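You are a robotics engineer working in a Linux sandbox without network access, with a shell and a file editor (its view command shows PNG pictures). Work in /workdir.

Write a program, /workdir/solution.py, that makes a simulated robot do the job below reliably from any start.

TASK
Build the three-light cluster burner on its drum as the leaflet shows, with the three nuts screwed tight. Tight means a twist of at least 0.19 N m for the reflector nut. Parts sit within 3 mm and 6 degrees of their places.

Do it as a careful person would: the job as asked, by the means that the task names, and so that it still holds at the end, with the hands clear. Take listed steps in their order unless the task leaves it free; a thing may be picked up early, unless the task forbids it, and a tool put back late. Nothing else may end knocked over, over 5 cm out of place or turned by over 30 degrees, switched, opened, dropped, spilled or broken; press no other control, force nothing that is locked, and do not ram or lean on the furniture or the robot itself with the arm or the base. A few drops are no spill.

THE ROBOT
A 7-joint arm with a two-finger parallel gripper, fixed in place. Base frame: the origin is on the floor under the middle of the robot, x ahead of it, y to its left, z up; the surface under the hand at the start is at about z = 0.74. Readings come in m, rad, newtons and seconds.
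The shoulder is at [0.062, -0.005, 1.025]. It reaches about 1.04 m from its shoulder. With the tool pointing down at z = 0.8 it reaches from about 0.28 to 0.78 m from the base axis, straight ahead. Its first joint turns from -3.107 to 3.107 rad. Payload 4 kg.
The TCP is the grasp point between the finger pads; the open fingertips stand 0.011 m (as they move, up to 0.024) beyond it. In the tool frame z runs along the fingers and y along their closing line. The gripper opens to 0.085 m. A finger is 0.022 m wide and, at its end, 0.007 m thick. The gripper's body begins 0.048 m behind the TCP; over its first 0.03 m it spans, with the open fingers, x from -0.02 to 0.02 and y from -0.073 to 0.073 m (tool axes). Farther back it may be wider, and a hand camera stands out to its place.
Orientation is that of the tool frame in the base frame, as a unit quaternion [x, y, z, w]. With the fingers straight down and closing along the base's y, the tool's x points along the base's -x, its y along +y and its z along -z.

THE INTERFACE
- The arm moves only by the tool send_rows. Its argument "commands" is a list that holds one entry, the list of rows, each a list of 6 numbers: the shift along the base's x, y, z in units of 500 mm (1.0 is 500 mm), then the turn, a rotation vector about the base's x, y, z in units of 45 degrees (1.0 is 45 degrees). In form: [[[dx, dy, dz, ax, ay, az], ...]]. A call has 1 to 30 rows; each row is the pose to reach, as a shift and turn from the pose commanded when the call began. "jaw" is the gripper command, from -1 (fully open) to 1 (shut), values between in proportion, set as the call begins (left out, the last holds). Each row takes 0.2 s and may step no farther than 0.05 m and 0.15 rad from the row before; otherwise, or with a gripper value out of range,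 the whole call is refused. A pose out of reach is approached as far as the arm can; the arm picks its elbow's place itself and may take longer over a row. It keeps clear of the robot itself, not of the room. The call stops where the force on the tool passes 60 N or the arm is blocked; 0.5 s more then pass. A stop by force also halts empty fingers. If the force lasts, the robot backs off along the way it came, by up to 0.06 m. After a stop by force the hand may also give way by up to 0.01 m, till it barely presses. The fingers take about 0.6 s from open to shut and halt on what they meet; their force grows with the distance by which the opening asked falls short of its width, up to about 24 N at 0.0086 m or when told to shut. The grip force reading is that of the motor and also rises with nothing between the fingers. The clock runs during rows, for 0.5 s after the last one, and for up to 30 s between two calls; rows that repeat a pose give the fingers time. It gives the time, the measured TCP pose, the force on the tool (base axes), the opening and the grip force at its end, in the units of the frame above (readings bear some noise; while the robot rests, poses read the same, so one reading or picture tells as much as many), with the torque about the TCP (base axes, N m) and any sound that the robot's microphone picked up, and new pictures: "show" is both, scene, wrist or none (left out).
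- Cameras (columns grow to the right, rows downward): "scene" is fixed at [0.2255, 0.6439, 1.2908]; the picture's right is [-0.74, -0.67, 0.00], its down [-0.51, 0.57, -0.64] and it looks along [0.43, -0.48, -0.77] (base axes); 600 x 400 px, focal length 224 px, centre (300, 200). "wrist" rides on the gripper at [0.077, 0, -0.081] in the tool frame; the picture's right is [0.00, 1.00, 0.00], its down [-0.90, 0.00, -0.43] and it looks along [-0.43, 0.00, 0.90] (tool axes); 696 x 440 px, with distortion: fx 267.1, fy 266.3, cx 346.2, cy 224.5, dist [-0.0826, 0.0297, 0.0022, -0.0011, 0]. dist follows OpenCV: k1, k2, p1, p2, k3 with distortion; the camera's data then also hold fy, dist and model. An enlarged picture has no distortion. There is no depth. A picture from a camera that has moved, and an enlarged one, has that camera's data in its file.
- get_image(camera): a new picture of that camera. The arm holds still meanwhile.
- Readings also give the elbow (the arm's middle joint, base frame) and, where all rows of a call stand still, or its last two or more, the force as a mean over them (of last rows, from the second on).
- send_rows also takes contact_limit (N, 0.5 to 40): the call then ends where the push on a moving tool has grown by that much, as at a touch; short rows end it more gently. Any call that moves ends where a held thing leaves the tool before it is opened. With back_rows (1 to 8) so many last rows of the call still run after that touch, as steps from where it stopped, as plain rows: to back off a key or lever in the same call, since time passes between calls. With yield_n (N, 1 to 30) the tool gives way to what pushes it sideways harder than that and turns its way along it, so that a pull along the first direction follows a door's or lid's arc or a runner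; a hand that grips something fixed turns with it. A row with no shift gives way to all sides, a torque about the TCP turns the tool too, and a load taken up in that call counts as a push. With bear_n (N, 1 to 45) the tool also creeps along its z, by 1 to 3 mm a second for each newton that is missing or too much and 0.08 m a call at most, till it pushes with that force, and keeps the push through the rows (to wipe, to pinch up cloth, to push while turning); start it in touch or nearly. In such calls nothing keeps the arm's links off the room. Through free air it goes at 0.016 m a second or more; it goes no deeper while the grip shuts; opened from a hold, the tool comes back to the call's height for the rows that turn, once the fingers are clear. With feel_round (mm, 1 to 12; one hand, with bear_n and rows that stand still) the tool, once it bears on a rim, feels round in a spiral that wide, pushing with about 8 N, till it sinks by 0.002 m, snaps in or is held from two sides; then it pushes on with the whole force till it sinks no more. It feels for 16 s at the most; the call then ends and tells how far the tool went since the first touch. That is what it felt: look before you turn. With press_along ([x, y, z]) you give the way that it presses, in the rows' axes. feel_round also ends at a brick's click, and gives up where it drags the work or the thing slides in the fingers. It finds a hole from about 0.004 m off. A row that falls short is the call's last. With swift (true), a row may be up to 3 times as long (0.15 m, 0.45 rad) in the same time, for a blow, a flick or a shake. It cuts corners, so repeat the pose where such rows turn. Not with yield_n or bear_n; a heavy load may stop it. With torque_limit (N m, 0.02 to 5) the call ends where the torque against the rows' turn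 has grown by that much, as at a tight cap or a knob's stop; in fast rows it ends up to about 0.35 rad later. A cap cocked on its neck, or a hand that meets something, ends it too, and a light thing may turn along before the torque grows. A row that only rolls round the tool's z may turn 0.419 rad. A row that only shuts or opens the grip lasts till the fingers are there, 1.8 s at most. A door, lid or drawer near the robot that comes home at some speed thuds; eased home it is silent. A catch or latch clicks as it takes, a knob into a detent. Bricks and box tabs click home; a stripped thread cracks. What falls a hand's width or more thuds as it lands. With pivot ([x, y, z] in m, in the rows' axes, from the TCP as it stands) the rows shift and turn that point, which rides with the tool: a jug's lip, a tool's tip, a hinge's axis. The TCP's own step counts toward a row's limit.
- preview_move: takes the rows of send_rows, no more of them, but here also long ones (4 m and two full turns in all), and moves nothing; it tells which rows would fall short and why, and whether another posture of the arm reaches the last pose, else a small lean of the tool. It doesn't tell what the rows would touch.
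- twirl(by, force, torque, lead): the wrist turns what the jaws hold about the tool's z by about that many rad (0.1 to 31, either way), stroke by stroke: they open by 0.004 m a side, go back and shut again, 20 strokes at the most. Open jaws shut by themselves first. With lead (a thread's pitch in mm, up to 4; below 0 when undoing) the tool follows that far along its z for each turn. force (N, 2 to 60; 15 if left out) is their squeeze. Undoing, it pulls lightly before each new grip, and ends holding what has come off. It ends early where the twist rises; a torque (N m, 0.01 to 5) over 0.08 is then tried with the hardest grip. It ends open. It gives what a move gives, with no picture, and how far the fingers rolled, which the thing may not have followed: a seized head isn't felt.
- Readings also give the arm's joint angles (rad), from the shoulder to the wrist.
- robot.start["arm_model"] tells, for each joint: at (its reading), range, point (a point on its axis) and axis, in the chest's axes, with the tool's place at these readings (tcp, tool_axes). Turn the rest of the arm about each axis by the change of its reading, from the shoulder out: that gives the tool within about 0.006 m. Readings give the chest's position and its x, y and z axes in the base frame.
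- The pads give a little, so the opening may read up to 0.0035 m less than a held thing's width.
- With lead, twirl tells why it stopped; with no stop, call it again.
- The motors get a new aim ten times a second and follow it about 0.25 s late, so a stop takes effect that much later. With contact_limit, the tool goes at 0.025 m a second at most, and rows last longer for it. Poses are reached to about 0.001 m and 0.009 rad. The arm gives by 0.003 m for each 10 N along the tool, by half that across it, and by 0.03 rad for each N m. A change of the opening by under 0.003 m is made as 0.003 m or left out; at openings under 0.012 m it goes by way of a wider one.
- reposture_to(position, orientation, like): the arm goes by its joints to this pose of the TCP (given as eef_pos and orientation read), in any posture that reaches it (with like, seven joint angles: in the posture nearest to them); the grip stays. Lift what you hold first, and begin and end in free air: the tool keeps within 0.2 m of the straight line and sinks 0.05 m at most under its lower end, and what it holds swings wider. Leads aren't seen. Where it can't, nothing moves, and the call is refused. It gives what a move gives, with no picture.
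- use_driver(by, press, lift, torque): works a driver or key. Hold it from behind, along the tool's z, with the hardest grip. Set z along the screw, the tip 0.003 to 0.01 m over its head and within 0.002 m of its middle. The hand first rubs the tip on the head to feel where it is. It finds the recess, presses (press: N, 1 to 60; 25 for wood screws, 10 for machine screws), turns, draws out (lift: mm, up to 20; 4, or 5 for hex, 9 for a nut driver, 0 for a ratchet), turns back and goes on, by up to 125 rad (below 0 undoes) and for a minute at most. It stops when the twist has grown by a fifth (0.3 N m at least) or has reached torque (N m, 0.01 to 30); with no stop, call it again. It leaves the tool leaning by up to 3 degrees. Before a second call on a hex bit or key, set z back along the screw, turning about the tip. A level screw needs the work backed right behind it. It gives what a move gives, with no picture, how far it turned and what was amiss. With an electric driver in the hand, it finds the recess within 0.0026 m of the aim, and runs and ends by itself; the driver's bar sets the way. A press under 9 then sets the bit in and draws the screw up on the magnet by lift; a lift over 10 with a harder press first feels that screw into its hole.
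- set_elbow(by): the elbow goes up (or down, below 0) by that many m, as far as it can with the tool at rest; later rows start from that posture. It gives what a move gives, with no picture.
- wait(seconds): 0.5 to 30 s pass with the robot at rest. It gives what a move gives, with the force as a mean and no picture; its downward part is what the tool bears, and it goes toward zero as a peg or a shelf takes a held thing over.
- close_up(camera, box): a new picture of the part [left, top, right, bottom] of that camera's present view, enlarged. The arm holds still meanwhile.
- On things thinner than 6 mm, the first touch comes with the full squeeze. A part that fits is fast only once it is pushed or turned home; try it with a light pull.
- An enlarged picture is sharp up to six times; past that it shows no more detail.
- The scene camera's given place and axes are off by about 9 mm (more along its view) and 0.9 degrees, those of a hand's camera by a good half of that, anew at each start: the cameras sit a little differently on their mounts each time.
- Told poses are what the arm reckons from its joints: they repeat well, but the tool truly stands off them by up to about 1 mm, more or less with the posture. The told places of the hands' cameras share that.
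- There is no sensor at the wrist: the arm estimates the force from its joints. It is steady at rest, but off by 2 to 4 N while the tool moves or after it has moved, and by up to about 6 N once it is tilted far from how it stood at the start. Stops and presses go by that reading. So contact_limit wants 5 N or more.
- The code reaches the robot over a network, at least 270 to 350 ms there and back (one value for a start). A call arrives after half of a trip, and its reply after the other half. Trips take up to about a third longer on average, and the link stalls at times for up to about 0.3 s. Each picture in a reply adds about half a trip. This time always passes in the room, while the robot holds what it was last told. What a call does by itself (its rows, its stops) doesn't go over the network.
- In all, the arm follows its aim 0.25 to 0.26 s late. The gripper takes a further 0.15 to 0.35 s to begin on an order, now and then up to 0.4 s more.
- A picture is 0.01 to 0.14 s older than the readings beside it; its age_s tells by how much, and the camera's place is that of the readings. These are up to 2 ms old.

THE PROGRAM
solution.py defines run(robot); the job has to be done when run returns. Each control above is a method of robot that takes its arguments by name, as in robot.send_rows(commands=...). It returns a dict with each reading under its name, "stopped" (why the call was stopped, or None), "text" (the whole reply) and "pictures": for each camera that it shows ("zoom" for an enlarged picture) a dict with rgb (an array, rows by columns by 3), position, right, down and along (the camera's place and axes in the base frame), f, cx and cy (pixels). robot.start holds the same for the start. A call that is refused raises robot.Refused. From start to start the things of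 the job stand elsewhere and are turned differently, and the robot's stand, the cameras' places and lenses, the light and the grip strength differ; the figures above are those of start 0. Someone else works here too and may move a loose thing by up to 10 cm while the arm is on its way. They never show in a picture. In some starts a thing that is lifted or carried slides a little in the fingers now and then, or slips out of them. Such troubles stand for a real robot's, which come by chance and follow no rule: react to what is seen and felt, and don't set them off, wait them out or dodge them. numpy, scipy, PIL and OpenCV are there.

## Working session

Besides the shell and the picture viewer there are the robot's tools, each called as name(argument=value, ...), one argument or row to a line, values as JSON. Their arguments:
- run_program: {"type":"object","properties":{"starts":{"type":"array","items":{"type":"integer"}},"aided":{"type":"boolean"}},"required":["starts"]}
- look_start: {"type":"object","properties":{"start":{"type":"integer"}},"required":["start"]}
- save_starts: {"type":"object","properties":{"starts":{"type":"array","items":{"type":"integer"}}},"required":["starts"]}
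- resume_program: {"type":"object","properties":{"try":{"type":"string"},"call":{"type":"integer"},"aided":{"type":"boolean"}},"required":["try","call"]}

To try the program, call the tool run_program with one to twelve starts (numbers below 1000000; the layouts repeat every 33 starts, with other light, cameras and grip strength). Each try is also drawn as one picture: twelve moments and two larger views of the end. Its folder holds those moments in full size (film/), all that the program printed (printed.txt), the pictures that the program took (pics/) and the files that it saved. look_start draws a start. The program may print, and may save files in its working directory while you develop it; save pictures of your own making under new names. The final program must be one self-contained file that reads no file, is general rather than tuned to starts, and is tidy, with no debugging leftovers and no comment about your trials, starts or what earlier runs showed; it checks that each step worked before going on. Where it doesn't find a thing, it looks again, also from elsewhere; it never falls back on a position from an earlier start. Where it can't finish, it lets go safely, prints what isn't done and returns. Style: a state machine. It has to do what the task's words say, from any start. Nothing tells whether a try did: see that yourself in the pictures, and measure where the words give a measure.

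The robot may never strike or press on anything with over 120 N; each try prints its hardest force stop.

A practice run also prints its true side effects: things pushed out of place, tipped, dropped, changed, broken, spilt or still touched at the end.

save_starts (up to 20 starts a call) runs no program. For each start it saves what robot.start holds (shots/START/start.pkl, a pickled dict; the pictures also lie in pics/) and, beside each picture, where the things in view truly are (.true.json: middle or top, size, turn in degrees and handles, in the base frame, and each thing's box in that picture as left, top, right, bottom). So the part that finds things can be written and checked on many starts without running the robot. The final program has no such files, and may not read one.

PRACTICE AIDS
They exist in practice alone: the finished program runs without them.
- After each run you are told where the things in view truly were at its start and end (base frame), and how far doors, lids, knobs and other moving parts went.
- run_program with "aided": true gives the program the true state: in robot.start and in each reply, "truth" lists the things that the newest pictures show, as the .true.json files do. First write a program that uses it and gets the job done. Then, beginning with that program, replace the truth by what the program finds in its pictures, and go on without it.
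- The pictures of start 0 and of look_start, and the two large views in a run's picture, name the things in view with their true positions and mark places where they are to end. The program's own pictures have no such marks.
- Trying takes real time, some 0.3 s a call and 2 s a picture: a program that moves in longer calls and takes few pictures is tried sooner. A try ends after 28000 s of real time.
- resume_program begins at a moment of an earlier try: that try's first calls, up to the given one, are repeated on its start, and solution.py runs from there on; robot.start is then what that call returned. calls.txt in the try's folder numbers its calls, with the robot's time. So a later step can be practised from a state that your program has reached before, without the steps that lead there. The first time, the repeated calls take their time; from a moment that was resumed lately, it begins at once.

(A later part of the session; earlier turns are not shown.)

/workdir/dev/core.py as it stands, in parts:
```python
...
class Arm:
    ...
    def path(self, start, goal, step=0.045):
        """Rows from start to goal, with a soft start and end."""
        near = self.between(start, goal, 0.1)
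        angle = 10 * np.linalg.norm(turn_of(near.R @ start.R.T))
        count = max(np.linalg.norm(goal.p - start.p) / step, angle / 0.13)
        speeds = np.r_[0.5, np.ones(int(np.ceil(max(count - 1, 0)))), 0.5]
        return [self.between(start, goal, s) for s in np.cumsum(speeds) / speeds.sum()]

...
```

```bash
cd /workdir && ls -la . src dev runs && cat src/a_head.py src/b_shapes.py
```

```text
.:
total 1292
drwxr-xr-x  8 agent agent   4096 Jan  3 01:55 .
drwxr-xr-x 22 root  root    4096 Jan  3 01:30 ..
drwxr-xr-x  2 agent agent   4096 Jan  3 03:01 dev
-rw-r--r--  1 agent agent 594071 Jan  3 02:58 m.png
-rw-r--r--  1 agent agent 659524 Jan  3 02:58 m2.png
drwxr-xr-x  2 agent agent   4096 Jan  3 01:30 pics
drwxr-xr-x 20 agent agent   4096 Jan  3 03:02 runs
drwxr-xr-x 42 agent agent   4096 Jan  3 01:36 shots
-rw-r--r--  1 agent agent  22800 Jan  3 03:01 solution.py
drwxr-xr-x  2 agent agent   4096 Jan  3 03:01 src
drwxr-xr-x  3 agent agent   4096 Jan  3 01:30 start0
-rw-r--r--  1 agent agent    608 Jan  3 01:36 tab.py

dev:
total 96
drwxr-xr-x 2 agent agent  4096 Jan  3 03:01 .
drwxr-xr-x 8 agent agent  4096 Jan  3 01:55 ..
-rwxr-xr-x 1 agent agent    58 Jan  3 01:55 build.sh
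-rw-r--r-- 1 agent agent   256 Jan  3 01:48 cal0.npy
-rw-r--r-- 1 agent agent   208 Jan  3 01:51 cal1.npy
-rw-r--r-- 1 agent agent 21631 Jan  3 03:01 core.py
-rw-r--r-- 1 agent agent  1832 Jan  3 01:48 geo.py
-rw-r--r-- 1 agent agent  1348 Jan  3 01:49 geo2.py
-rw-r--r-- 1 agent agent  3270 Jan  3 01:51 geo3.py
-rw-r--r-- 1 agent agent  1107 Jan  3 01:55 geo4.py
-rw-r--r-- 1 agent agent  3995 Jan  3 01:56 geo5.py
-rw-r--r-- 1 agent agent   980 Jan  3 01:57 geo6.py
-rw-r--r-- 1 agent agent   783 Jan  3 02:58 grip.py
-rw-r--r-- 1 agent agent  3628 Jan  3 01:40 lib0.py
-rw-r--r-- 1 agent agent   699 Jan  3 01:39 mont.py
-rw-r--r-- 1 agent agent  1287 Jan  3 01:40 reach.py
-rw-r--r-- 1 agent agent  1014 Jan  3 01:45 t1.py
-rw-r--r-- 1 agent agent   539 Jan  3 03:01 t2.py
-rw-r--r-- 1 agent agent   837 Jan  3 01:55 viz.py

runs:
total 80
drwxr-xr-x 20 agent agent 4096 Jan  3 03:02 .
drwxr-xr-x  8 agent agent 4096 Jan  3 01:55 ..
drwxr-xr-x  3 agent agent 4096 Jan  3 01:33 002_start1
drwxr-xr-x  4 agent agent 4096 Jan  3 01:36 004_start0
drwxr-xr-x  4 agent agent 4096 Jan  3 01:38 005_start0
drwxr-xr-x  4 agent agent 4096 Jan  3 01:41 006_start0
drwxr-xr-x  4 agent agent 4096 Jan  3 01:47 007_start0
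drwxr-xr-x  4 agent agent 4096 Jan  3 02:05 008_start0
drwxr-xr-x  4 agent agent 4096 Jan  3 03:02 009_start0
drwxr-xr-x  4 agent agent 4096 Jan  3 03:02 009_start1
drwxr-xr-x  4 agent agent 4096 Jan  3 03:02 009_start11
drwxr-xr-x  4 agent agent 4096 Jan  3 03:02 009_start13
drwxr-xr-x  4 agent agent 4096 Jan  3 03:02 009_start22
drwxr-xr-x  4 agent agent 4096 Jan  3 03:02 009_start24
drwxr-xr-x  4 agent agent 4096 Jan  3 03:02 009_start26
drwxr-xr-x  4 agent agent 4096 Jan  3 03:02 009_start27
drwxr-xr-x  4 agent agent 4096 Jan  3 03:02 009_start28
drwxr-xr-x  4 agent agent 4096 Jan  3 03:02 009_start30
drwxr-xr-x  4 agent agent 4096 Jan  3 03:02 009_start31
drwxr-xr-x  4 agent agent 4096 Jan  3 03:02 009_start9

src:
total 36
drwxr-xr-x 2 agent agent 4096 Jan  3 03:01 .
drwxr-xr-x 8 agent agent 4096 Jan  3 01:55 ..
-rw-r--r-- 1 agent agent 2412 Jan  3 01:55 a_head.py
-rw-r--r-- 1 agent agent 4565 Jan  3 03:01 b_shapes.py
-rw-r--r-- 1 agent agent 7916 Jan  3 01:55 c_vision.py
-rw-r--r-- 1 agent agent 6738 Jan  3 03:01 e_arm.py
"""Builds the three-light cluster burner on its drum.

Order, as on the leaflet: three spacer sleeves, the reflector, three nuts (screwed
tight), the pilot tube, three clay nozzles, three mantles.

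All parts are turned shapes, so one edge fit finds them on the table, in the fingers
and on the drum. The hand camera's mounting is calibrated on the drum first.
Lengths are in metres, except the outlines of the parts, which are in millimetres.
"""
from dataclasses import dataclass, field

import cv2
import numpy as np
from scipy.spatial.transform import Rotation

MM = 1e-3
UP = np.array([0.0, 0.0, 1.0])
THIRDS = np.arange(3) * 2 * np.pi / 3


# ---------------------------------------------------------------- geometry

def turn(vector):
    return Rotation.from_rotvec(vector).as_matrix()


def turn_of(matrix):
    return Rotation.from_matrix(matrix).as_rotvec()


def unit(v):
    return v / (np.linalg.norm(v, axis=-1, keepdims=True) + 1e-12)


def heading(angle):
    return np.stack([np.cos(angle), np.sin(angle), np.zeros_like(angle)], -1)


def angle_between(a, b):
    return float(np.arccos(np.clip(unit(a) @ unit(b), -1, 1)))


def swing(a, b):
    """The shortest turn that takes direction a to direction b."""
    axis = np.cross(a, b)
    if np.linalg.norm(axis) < 1e-9:
        axis = np.cross(a, [0.6, 0.8, 0.0])
    return turn(unit(axis) * angle_between(a, b))


def gap_xy(a, b):
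    return float(np.hypot(a[0] - b[0], a[1] - b[1]))


class Pose:
    """A rigid placement: position p and rotation matrix R."""

    def __init__(self, p=(0, 0, 0), R=np.eye(3)):
        self.p = np.array(p, float)
        self.R = np.array(R, float)

    def __matmul__(self, other):
        return Pose(self.p + self.R @ other.p, self.R @ other.R)

    def inverse(self):
        return Pose(-self.R.T @ self.p, self.R.T)

    def apply(self, points):
        return np.asarray(points) @ self.R.T + self.p

    def local(self, points):
        return (np.asarray(points) - self.p) @ self.R

    def shifted(self, by):
        return Pose(self.p + by, self.R)

    def turned(self, rotation, about):
        return Pose(about + rotation @ (self.p - about), rotation @ self.R)

    def toward(self, other, share):
        return Pose(self.p + share * (other.p - self.p),
                    turn(share * turn_of(other.R @ self.R.T)) @ self.R)

    @property
    def axis(self):
        return self.R[:, 2]


# ---------------------------------------------------------------- shapes

class Turned:
    """A solid of revolution. Its outline runs up the outside and down the bore."""

    GRID = 0.1

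    def __init__(self, outline, at=(0, 0, 0), hollow=False):
        o = np.array(outline, float)
        self.at = np.array(at, float)
        self.hollow = hollow
        self.outline = o * MM
        self.solid = np.zeros((int(o[:, 1].max() / self.GRID) + 3, int(o[:, 0].max() / self.GRID) + 3), np.uint8)
        cv2.fillPoly(self.solid, [np.round(o / self.GRID + [0, 1]).astype(np.int32)], 1)
        along = unit(np.roll(o, -1, 0) - o)
        outward = np.c_[along[:, 1], -along[:, 0]] * (-1 if hollow else 1)
        rings, walls = [], []
        for i, (r, h) in enumerate(o):
            if r > 0 and along[i] @ along[i - 1] < 0.87:
                a = np.linspace(0, 2 * np.pi, int(26 + r), endpoint=False)
                n = unit(outward[i] + outward[i - 1])
                rings.append(np.c_[r * heading(a) * MM + h * MM * UP + self.at, heading(a + np.pi / 2),
                                   n[0] * heading(a) + n[1] * UP])
            step = o[(i + 1) % len(o)] - o[i]
            if not hollow and step[1] > 1.4:
                count = int(np.linalg.norm(step) / 1.4)
                for share in (np.arange(count) + 0.5) / count:
                    walls.append([*(o[i] + share * step) * MM, *outward[i]])
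        self.rings = np.vstack(rings)
        self.walls = np.array(walls).reshape(-1, 4)

    def contains(self, points):
        q = (points - self.at) / (self.GRID * MM)
        r = np.minimum(np.hypot(q[..., 0], q[..., 1]) + 0.5, self.solid.shape[1] - 1).astype(int)
        h = np.clip(q[..., 2] + 1.5, 0, self.solid.shape[0] - 1).astype(int)
        return self.solid[h, r] > 0

    def edges(self, eye):
        """Rows of (point, tangent, outward normal): the rings, and the contour seen from eye."""
        e = eye - self.at
        r, h, nr, nh = self.walls.T
        cosine = (r - nh * (e[2] - h) / nr) / max(np.hypot(e[0], e[1]), 1e-6)
        r, h, nr, nh, cosine = (v[np.abs(cosine) < 0.97, None] for v in (r, h, nr, nh, cosine))
        rows = [self.rings]
        for side in (-1, 1):
            out = heading(np.arctan2(e[1], e[0]) + side * np.arccos(cosine[:, 0]))
            rows.append(np.c_[r * out + h * UP + self.at, nr * UP - nh * out, nr * out + nh * UP])
        return np.vstack(rows)


class Shape:
    """Turned bodies joined into one rigid thing; hollow bodies are holes through it."""

    def __init__(self, *bodies):
        self.bodies = bodies
        self.height = max(b.outline[:, 1].max() for b in bodies)
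        self.radius = bodies[0].outline[:, 0].max()

    def contains(self, points):
        inside = np.zeros(points.shape[:-1], bool)
        for body in self.bodies:
            inside = inside & ~body.contains(points) if body.hollow else inside | body.contains(points)
        return inside

    def edges(self, eye):
        return np.vstack([b.edges(eye) for b in self.bodies])


POST_CIRCLE = 0.045
POSTS = POST_CIRCLE * heading(THIRDS)
POST = [(3.05, 35), (6.2, 35), (6.2, 67), (5.2, 68.8), (5.2, 80.1), (4.3, 81), (3.05, 81)]
DRUM = Shape(Turned([(0, 0), (72.4, 0), (72.4, 11.2), (69.6, 14), (57.8, 14), (57.8, 35), (7.4, 35), (6.2, 33.8),
                     (6.2, 25), (0, 25)]), *[Turned(POST, at) for at in POSTS])
SLEEVE = Shape(Turned([(6.5, 1), (7.45, 0), (9.38, 0), (9.88, 0.55), (9.88, 19.3), (9.38, 19.85), (7.45, 19.85),
                       (6.5, 18.85)]))
REFLECTOR = Shape(Turned([(7, 0), (69, 0), (69, 3), (67.4, 4), (10.5, 4), (10.5, 24), (8, 24), (7, 23)]),
                  *[Turned([(0, 0), (7, 0), (7, 4), (0, 4)], at, hollow=True) for at in POSTS])
NUT = Shape(Turned([(6.4, 0.7), (7, 0), (11.95, 0), (12.75, 0.85), (12.75, 11), (11.95, 11.85), (7, 11.85),
                    (6.4, 11.15)]))
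PILOT = Shape(Turned([(0, 0), (4.8, 0), (5.8, 1), (5.8, 72.4), (8.8, 72.4), (8.8, 86.6), (6.85, 90), (3.4, 92),
                      (0, 92)]))
HOLDER = Shape(Turned([(7.6, 0), (13.7, 0), (13.7, 23.4), (7.6, 23.4)]))
NOZZLE = Shape(Turned([(5.4, 1), (6.4, 0), (8.35, 0), (8.83, 0.5), (8.83, 13.75), (6.67, 16.7), (6.67, 19.4),
                       (7.85, 21.6), (7.85, 30.4), (6.87, 31.4), (4.4, 31.4), (2.75, 29.7), (2.75, 13), (5.4, 13)]))
MANTLE = Shape(Turned([(8.3, 1), (9.3, 0), (13.3, 0), (13.78, 0.5), (13.78, 12.1), (13.2, 12.7), (10.6, 12.7),
                       (12.25, 19.3), (12.25, 26.8), (9.6, 33.7), (5.35, 38.3), (0, 38.3), (0, 11), (8.3, 11)]))
```

```bash
cd /workdir && cat src/c_vision.py src/e_arm.py && cat dev/viz.py dev/build.sh && tail -n 80 solution.py
```

```text
# ---------------------------------------------------------------- pictures and the edge fit

RAY_STEPS = 0.4 * MM * 1.105 ** np.arange(60)
CAMERA_IN_TOOL = Pose([0.0776, 0.0002, -0.0811],
                      np.array([[0, 1, 0], [-0.90265, 0, -0.43037], [-0.43037, 0, 0.90265]]).T)


def fingertip(opening):
    """How far the fingertips stand beyond the TCP."""
    return np.sqrt(0.057 ** 2 - (opening / 2 - 0.005) ** 2) - 0.0324


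class Fingers:
    """The gripper as a thing that hides others, in the tool's frame."""

    def __init__(self, opening):
        self.half, self.tip = opening / 2, fingertip(opening)

    def contains(self, points):
        x, out, back = np.abs(points[..., 0]), np.abs(points[..., 1]) - self.half, self.tip - points[..., 2]
        return (out > 0.0008) & (out < 0.009 + 0.5 * back) & (back > -0.001) & (x < 0.0125)


class View:
    """An undistorted picture of the hand camera, with its colour gradients."""

    def __init__(self, picture, opening, mount):
        self.rgb = picture["rgb"]
        self.f, self.centre = picture["f"], np.array([picture["cx"], picture["cy"]])
        self.size = np.array(self.rgb.shape[1::-1])
        axes = np.array([picture["right"], picture["down"], picture["along"]]).T
        self.told = Pose(picture["position"], Rotation.from_matrix(axes).as_matrix())
        self.camera = self.told @ mount
        self.tool = self.told @ CAMERA_IN_TOOL.inverse()
        self.fingers = Fingers(opening)
        smooth = cv2.GaussianBlur(np.sqrt(self.rgb.astype(np.float32) + 12) * 22, (0, 0), 0.9)
        self.slopes = cv2.Sobel(smooth, -1, 1, 0) / 8, cv2.Sobel(smooth, -1, 0, 1) / 8

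    def pixel(self, in_camera):
        return self.centre + self.f * in_camera[..., :2] / np.maximum(in_camera[..., 2:], 1e-3)

    def project(self, points):
        return self.pixel(self.camera.local(points))

    def shows(self, pixels, margin=2):
        return np.all((pixels > margin) & (pixels < self.size - 1 - margin), -1)

    def on_level(self, pixels, z):
        """Where the rays through these pixels meet the level z."""
        rays = np.concatenate([(pixels - self.centre) / self.f, np.ones_like(pixels[..., :1])], -1) @ self.camera.R.T
        return self.camera.p + rays * ((z - self.camera.p[2]) / np.minimum(rays[..., 2:], -1e-3))

    def sample(self, image, pixels):
        return cv2.remap(image, pixels.astype(np.float32), None, cv2.INTER_LINEAR)

    def edge_strength(self, pixels, normals):
        """0 to 1: how clearly an edge runs across these normals at these pixels."""
        gx, gy = (self.sample(s, pixels) for s in self.slopes)
        nx, ny = normals[..., :1], normals[..., 1:]
        across = np.sqrt(((gx * nx + gy * ny) ** 2).sum(-1))
        along = np.sqrt(((gx * ny - gy * nx) ** 2).sum(-1))
        clear = np.maximum(across - 1.5 * along - 0.5, 0)
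        return clear / (clear + 7)

    def visible_edges(self, shape, pose, others=()):
        """Points and tangents, in the shape's frame, of its edges that this view shows."""
        eye = pose.local(self.camera.p)
        rows = shape.edges(eye)
        rows = rows[self.shows(self.project(pose.apply(rows[:, :3])))]
        start = rows[:, :3] + 0.25 * MM * rows[:, 6:]
        rays = start[:, None] + unit(eye - start)[:, None] * RAY_STEPS[:, None]
        hidden = shape.contains(rays).any(1)
        rows, rays = rows[~hidden], pose.apply(rays[~hidden])
        hidden = np.zeros(len(rows), bool)
        for other, place in [(self.fingers, self.tool), *others]:
            hidden |= other.contains(place.local(rays)).any(1)
        return rows[~hidden, :3], rows[~hidden, 3:6]

    def outline(self, in_camera, points, tangents):
        """Pixels and unit normals of edge points of a shape that stands at in_camera."""
        pixels = self.pixel(in_camera.apply(points))
        along = unit(self.pixel(in_camera.apply(points + 1e-4 * tangents)) - pixels)
        return pixels, np.c_[-along[:, 1], along[:, 0]]


def solve_edges(sightings, place, spread, reach):
    """Finds the parameters x for which modelled edges lie on the pictures' edges.

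    sightings: (view, points, tangents); place(x): the shape's pose in each view's camera;
    spread: how far each parameter may be expected from zero; reach: search width in metres.
    """
    spread = np.asarray(spread, float)
    x = np.zeros(len(spread))
    for width in (reach, reach / 3):
        poses = place(x)
        nudged = [place(x + 1e-5 * e) for e in np.eye(len(x))]
        blocks = []
        for k, (view, points, tangents) in enumerate(sightings):
            if len(points) < 8:
                continue
            pixels, normals = view.outline(poses[k], points, tangents)
            span = max(width * view.f / np.linalg.norm(poses[k].p), 3.0)
            offsets = np.arange(-np.ceil(span), np.ceil(span) + 0.25, 0.5)
            s = view.edge_strength(pixels[:, None] + offsets[:, None] * normals[:, None], normals[:, None])
            left, middle, right = s[:, :-2], s[:, 1:-1], s[:, 2:]
            peaks = np.where((middle > left) & (middle >= right), middle, 0)
            where = offsets[1:-1] + 0.25 * np.clip((left - right) / np.minimum(left + right - 2 * middle, -1e-6), -1, 1)
            slope = np.stack([((view.pixel(n[k].apply(points)) - pixels) * normals).sum(1) for n in nudged], 1) / 1e-5
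            blocks.append((peaks ** 2, where, slope * spread, span))
        step = np.zeros(len(x))
        for share in np.geomspace(0.5, 0.12, 9):
            lhs, rhs = np.eye(len(x)), -x / spread
            for peaks, where, slope, span in blocks:
                sigma = max(share * span, 0.8)
                near = peaks * np.exp(-0.5 * ((where - (slope @ step)[:, None]) / sigma) ** 2)
                total = near.sum(1)
                weight = total / (total + 0.08) / (sigma ** 2 * 4)
                lhs = lhs + slope.T @ (slope * weight[:, None])
                rhs = rhs + slope.T @ (weight * (near * where).sum(1) / (total + 1e-9))
            step = np.linalg.solve(lhs, rhs)
        x = x + step * spread
    return x


def support(view, shape, pose, others=()):
    """0 to 1: how well the picture's edges bear out a shape at this pose."""
    points, tangents = view.visible_edges(shape, pose, others)
    if len(points) < 20:
        return 0.0
    pixels, normals = view.outline(view.camera.inverse() @ pose, points, tangents)
    offsets = np.linspace(-1, 1, 5)[:, None] * max(0.7, 0.15 * MM * view.f / np.linalg.norm(pose.p - view.camera.p))
    return float(view.edge_strength(pixels[:, None] + offsets * normals[:, None], normals[:, None]).max(1).mean())


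def slide(view, shape, pose, shifts, others=()):
    """Scores the shape at each of these shifts from its pose."""
    points, tangents = view.visible_edges(shape, pose, others)
    if len(points) < 20:
        return np.zeros(len(shifts))
    keep = slice(None, None, max(1, len(points) // 110))
    _, normals = view.outline(view.camera.inverse() @ pose, points[keep], tangents[keep])
    pixels = view.project(pose.apply(points[keep]) + shifts[:, None])
    return view.edge_strength(pixels, normals).mean(1)


def grid(half, step, axes=np.eye(3)[:2]):
    ticks = np.arange(-round(half / step), round(half / step) + 1) * step
    return np.stack(np.meshgrid(ticks, ticks), -1).reshape(-1, 2) @ np.asarray(axes)


def fit(views, shape, pose, spread, reach=1.5 * MM, frame=np.eye(3), others=()):
    """Refines a pose. spread: expected error along and about the axes of frame."""
    middle = pose.apply(UP * shape.height / 2)

    def moved(x):
        return pose.turned(turn(frame @ x[3:]), middle).shifted(frame @ x[:3])

    sightings = [(v, *v.visible_edges(shape, pose, others)) for v in views]
    inward = [v.camera.inverse() for v in views]
    return moved(solve_edges(sightings, lambda x: [i @ moved(x) for i in inward], np.maximum(spread, 1e-7), reach))


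# ---------------------------------------------------------------- the arm

FULL_OPENING = 0.085


def tool_axes(yaw, tilt):
    """Fingers closing level, the camera's side toward yaw, the fingers leaning that way by tilt."""
    return turn(yaw * UP) @ turn([0, -tilt, 0]) @ np.diag([1.0, -1.0, -1.0])


def wrap(angle):
    return (angle + np.pi) % (2 * np.pi) - np.pi


class Arm:
    """Motion, grip and pictures, with a model of what the arm can reach."""

    def __init__(self, robot):
        self.robot = robot
        self.reading = robot.start
        self.aim = self.pose
        self.mount = Pose()
        model = robot.start["arm_model"]
        chest = Pose(robot.start["chest position"], np.array(robot.start["chest axes"]).T)
        joints = chest.apply(model["point"])
        self.shoulder = np.array([joints[0][0], joints[0][1], joints[1][2]])
        self.upper = np.linalg.norm(joints[3] - joints[1])
        self.fore = np.linalg.norm(joints[5] - joints[3])
        self.hand = np.linalg.norm(chest.apply(model["tcp"]) - joints[5])

    @property
    def pose(self):
        return Pose(self.reading["eef_pos"], Rotation.from_quat(self.reading["orientation"]).as_matrix())

    @property
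    def opening(self):
        return self.reading["opening"]

    def bearing(self, point):
        return float(np.arctan2(point[1] - self.shoulder[1], point[0] - self.shoulder[0]))

    def wrist(self, pose):
        return pose.p - self.hand * pose.axis

    def posture(self, pose):
        """The seven joint angles, elbow up, that reach this pose; None if it is out of easy reach."""
        w = self.wrist(pose) - self.shoulder
        d = np.linalg.norm(w)
        if not 0.30 < d < self.upper + self.fore - 0.002:
            return None
        q1 = np.arctan2(w[1], w[0])
        q4 = np.pi - np.arccos((self.upper ** 2 + self.fore ** 2 - d * d) / (2 * self.upper * self.fore))
        q2 = np.arccos(w[2] / d) - np.arccos((self.upper ** 2 + d * d - self.fore ** 2) / (2 * self.upper * d))
        forearm = turn(q1 * UP) @ turn([0, q2 + q4, 0])
        a, q6, b = Rotation.from_matrix(forearm.T @ pose.R @ np.diag([-1.0, -1.0, 1.0])).as_euler("ZYZ")
        if abs(a) > 2.2:
            a, q6, b = wrap(a + np.pi), -q6, wrap(b + np.pi)
        if abs(q6) > 1.97 or abs(b) > 2.75:
            return None
        return np.array([q1, q2, 0.0, q4, -a, q6, -b])

    def stretch(self, pose):
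        """How much farther the wrist could go from the shoulder."""
        return self.upper + self.fore - np.linalg.norm(self.wrist(pose) - self.shoulder)

    def note(self, reply):
        self.reading = reply
        self.aim = self.pose
        return reply

    def send(self, poses, **options):
        """Runs the poses as rows. Tells whether all of them were carried out."""
        for first in range(0, len(poses), 30):
            batch = poses[first:first + 30]
            rows = [[float(x) for x in (*(q.p - self.aim.p) / 0.5, *turn_of(q.R @ self.aim.R.T) / (np.pi / 4))]
                    for q in batch]
            reply = self.note(self.robot.send_rows(commands=[rows], **options))
            if reply["stopped"] or "out of reach" in reply["text"]:
                return False
            self.aim = batch[-1].toward(self.pose, 0.5)
        return True

    def between(self, start, goal, share):
        """A pose on the straight way, turning so that the wrist never winds past its end."""
        yaws = [np.arctan2(q.R[0, 1], -q.R[1, 1]) for q in (start, goal)]
        yaws = [self.bearing(q.p) + wrap(yaw - self.bearing(q.p)) for q, yaw in zip((start, goal), yaws)]
        a, b = (Pose(q.p, turn(-yaw * UP) @ q.R) for q, yaw in zip((start, goal), yaws))
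        level = a.toward(b, share)
        return Pose(level.p, turn((yaws[0] + share * (yaws[1] - yaws[0])) * UP) @ level.R)

    def path(self, start, goal, step=0.045):
        """Rows from start to goal, with a soft start and end."""
        near = self.between(start, goal, 0.1)
        angle = 10 * np.linalg.norm(turn_of(near.R @ start.R.T))
        count = max(np.linalg.norm(goal.p - start.p) / step, angle / 0.13)
        speeds = np.r_[0.5, np.ones(int(np.ceil(max(count - 1, 0)))), 0.5]
        return [self.between(start, goal, s) for s in np.cumsum(speeds) / speeds.sum()]

    def jaw(self, opening):
        return float(np.clip(1 - 2 * opening / FULL_OPENING, -1, 1))

    def move(self, *goals, step=0.045, opening=None, **options):
        poses, start = [], self.aim
        for goal in goals:
            poses += self.path(start, goal, step)
            start = goal
        if opening is not None:
            options["jaw"] = self.jaw(opening)
        return self.send(poses + [start], **options)

    def grip(self, opening):
        self.send([self.aim], jaw=self.jaw(opening))

    def reposture(self, pose):
        """Goes to the pose by the joints, with the elbow up."""
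        posture = self.posture(pose)
        try:
            self.note(self.robot.reposture_to(
                position=[float(x) for x in pose.p], like=None if posture is None else [float(x) for x in posture],
                orientation=[float(x) for x in Rotation.from_matrix(pose.R).as_quat()]))
        except self.robot.Refused:
            return False
        return np.linalg.norm(self.pose.p - pose.p) < 0.005

    def vantage(self, point, distance, tilt=0.25, side=0.0):
        """A pose within reach from which the point is seen clear of the fingers, near the tilt and side asked."""
        options = [(t, s) for t in np.arange(-0.5, 1.2, 0.05) for s in side + np.arange(-3, 4) * 0.2]
        for t, s in sorted(options, key=lambda o: abs(o[0] - tilt) + abs(o[1] - side)):
            R = tool_axes(self.bearing(point) + s, t)
            camera = Pose(R=R) @ CAMERA_IN_TOOL
            pose = Pose(point - camera.apply(distance * unit(np.array([0, -0.2, 1]))), R)
            if self.posture(pose) is not None and self.stretch(pose) > 0.015:
                return pose
        return None

    def look(self, point, half):
        """An enlarged picture that spans half to either side of the point, up and down."""
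        lens = self.robot.start["pictures"]["wrist"]
        size = np.array(lens["rgb"].shape[1::-1], float)
        q = (self.pose @ CAMERA_IN_TOOL @ self.mount).local(point)
        extent = size * np.clip(lens["f"] * half / max(q[2], 0.02) / size[1], 1 / 12, 0.48)
        middle = np.array([lens["cx"], lens["cy"]]) + lens["f"] * q[:2] / max(q[2], 0.02)
        middle = np.clip(middle, extent, size - extent)
        reply = self.robot.close_up(camera="wrist", box=[float(x) for x in (*middle - extent, *middle + extent)])
        return View(reply["pictures"]["zoom"], self.opening, self.mount)


import sys; sys.path.insert(0,'/workdir/dev')
from core import *
from mont import mont
import pickle,json,glob
def overlay(view,items,k=1,others=(),text=None):
    im=cv2.resize(view.rgb[:,:,::-1].copy(),None,fx=k,fy=k,interpolation=cv2.INTER_CUBIC)
    for shape,pose in items:
        P,T=view.visible_edges(shape,pose,others)
        for u in view.project(pose.apply(P)):
            cv2.circle(im,tuple(int(round(x*16)) for x in (u+0.5)*k-0.5),14,(255,0,255),-1,cv2.LINE_AA,4)
    if text: cv2.putText(im,text,(5,im.shape[0]-8),0,0.55,(0,255,255),1)
    return im
def crop(view,im,P,half,k=1,size=380):
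    u=(view.project(P)+0.5)*k; h=half*view.f/np.linalg.norm(P-view.camera.p)*k
    M=np.array([[size/2/h,0,size/2-u[0]*size/2/h],[0,size/2/h,size/2-u[1]*size/2/h]])
    return cv2.warpAffine(im,M,(size,size),flags=cv2.INTER_AREA)
#!/bin/bash
cd /workdir; cat src/[a-y]_*.py > dev/core.py
        """Rows from start to goal, with a soft start and end."""
        near = self.between(start, goal, 0.1)
        angle = 10 * np.linalg.norm(turn_of(near.R @ start.R.T))
        count = max(np.linalg.norm(goal.p - start.p) / step, angle / 0.13)
        speeds = np.r_[0.5, np.ones(int(np.ceil(max(count - 1, 0)))), 0.5]
        return [self.between(start, goal, s) for s in np.cumsum(speeds) / speeds.sum()]

    def jaw(self, opening):
        return float(np.clip(1 - 2 * opening / FULL_OPENING, -1, 1))

    def move(self, *goals, step=0.045, opening=None, **options):
        poses, start = [], self.aim
        for goal in goals:
            poses += self.path(start, goal, step)
            start = goal
        if opening is not None:
            options["jaw"] = self.jaw(opening)
        return self.send(poses + [start], **options)

    def grip(self, opening):
        self.send([self.aim], jaw=self.jaw(opening))

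    def reposture(self, pose):
        """Goes to the pose by the joints, with the elbow up."""
        posture = self.posture(pose)
        try:
            self.note(self.robot.reposture_to(
                position=[float(x) for x in pose.p], like=None if posture is None else [float(x) for x in posture],
                orientation=[float(x) for x in Rotation.from_matrix(pose.R).as_quat()]))
        except self.robot.Refused:
            return False
        return np.linalg.norm(self.pose.p - pose.p) < 0.005

    def vantage(self, point, distance, tilt=0.25, side=0.0):
        """A pose within reach from which the point is seen clear of the fingers, near the tilt and side asked."""
        options = [(t, s) for t in np.arange(-0.5, 1.2, 0.05) for s in side + np.arange(-3, 4) * 0.2]
        for t, s in sorted(options, key=lambda o: abs(o[0] - tilt) + abs(o[1] - side)):
            R = tool_axes(self.bearing(point) + s, t)
            camera = Pose(R=R) @ CAMERA_IN_TOOL
            pose = Pose(point - camera.apply(distance * unit(np.array([0, -0.2, 1]))), R)
            if self.posture(pose) is not None and self.stretch(pose) > 0.015:
                return pose
        return None

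    def look(self, point, half):
        """An enlarged picture that spans half to either side of the point, up and down."""
        lens = self.robot.start["pictures"]["wrist"]
        size = np.array(lens["rgb"].shape[1::-1], float)
        q = (self.pose @ CAMERA_IN_TOOL @ self.mount).local(point)
        extent = size * np.clip(lens["f"] * half / max(q[2], 0.02) / size[1], 1 / 12, 0.48)
        middle = np.array([lens["cx"], lens["cy"]]) + lens["f"] * q[:2] / max(q[2], 0.02)
        middle = np.clip(middle, extent, size - extent)
        reply = self.robot.close_up(camera="wrist", box=[float(x) for x in (*middle - extent, *middle + extent)])
        return View(reply["pictures"]["zoom"], self.opening, self.mount)


import pickle
def run(robot):
    arm=Arm(robot); D=[]
    real=robot.close_up
    class Rec:
        def __getattr__(s,k): return getattr(robot,k)
        def close_up(s,**k):
            r=robot.close_up(**k); D.append((tag,r['pictures']['zoom'],arm.opening,r.get('truth'))); return r
    arm.robot=Rec()
    first=True; tag='survey'
    for rho,b in [(0.36,0.75),(0.36,-0.35),(0.62,-0.15),(0.62,0.5),(0.88,0.75),(0.88,1.15),(0.62,1.1)]:
        P=np.r_[arm.shoulder[:2],0.75]+rho*heading(b)
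        q=arm.vantage(P,0.36)
        ok=arm.reposture(q) if first else arm.move(q)
        first=False
        print(ok,np.round(arm.reading['joint angles'],1),np.round((arm.pose.p-q.p)*1000,1))
        arm.look(P,0.15)
    tag='cal'
    d=np.array([t['centre'] for t in robot.start['truth'] if t['name']=='cluster drum'][0])+[0,0,0.015]
    for tilt,side,dist in [(0.0,0,0.24),(-0.1,1.9,0.22),(-0.1,-1.9,0.22),(0.7,-0.6,0.24),(0.7,0.6,0.24)]:
        q=arm.vantage(d,dist,tilt,side); ok=arm.move(q)
        print(ok,np.round(arm.reading['joint angles'],1),np.round((arm.pose.p-q.p)*1000,1),q.p.round(3))
        arm.look(d,0.075)
    pickle.dump(D,open('survey.pkl','wb'))
```

```bash
cd /workdir && cat dev/mont.py && mkdir -p tmp && cat > dev/s1.py <<'E'
import sys; sys.path.insert(0,'/workdir/dev')
from viz import *
n=sys.argv[1]
D=pickle.load(open(f'/workdir/runs/009_start{n}/survey.pkl','rb'))
ims=[d[1]['rgb'][:,:,::-1] for d in D]
print([im.shape for im in ims])
rows=[np.hstack([cv2.resize(i,(600,380)) for i in ims[k:k+3]]) for k in range(0,12,3)]
cv2.imwrite('/workdir/tmp/s.png',np.vstack(rows))
E
python3 dev/s1.py 0
```

```text
import cv2,glob,sys,numpy as np
def mont(fs,cols,out='m.png',scale=1.0):
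    im=[cv2.imread(f) if isinstance(f,str) else f for f in fs]
    h=max(i.shape[0] for i in im); w=max(i.shape[1] for i in im)
    rows=(len(im)+cols-1)//cols
    M=np.zeros((rows*h,cols*w,3),np.uint8)
    for k,i in enumerate(im):
        M[k//cols*h:k//cols*h+i.shape[0],k%cols*w:k%cols*w+i.shape[1]]=i
        if isinstance(fs[k],str): cv2.putText(M,fs[k].split('/')[-1],(k%cols*w+5,k//cols*h+18),0,0.6,(0,255,255),1)
    if scale!=1: M=cv2.resize(M,None,fx=scale,fy=scale,interpolation=cv2.INTER_AREA)
    cv2.imwrite(out,M)
if __name__=='__main__':
    mont(sys.argv[4:],int(sys.argv[2]),sys.argv[1],float(sys.argv[3]))
[(441, 696, 3), (441, 696, 3), (441, 696, 3), (441, 696, 3), (441, 696, 3), (441, 696, 3), (441, 696, 3), (441, 696, 3), (441, 696, 3), (441, 696, 3), (441, 696, 3), (441, 696, 3)]
```

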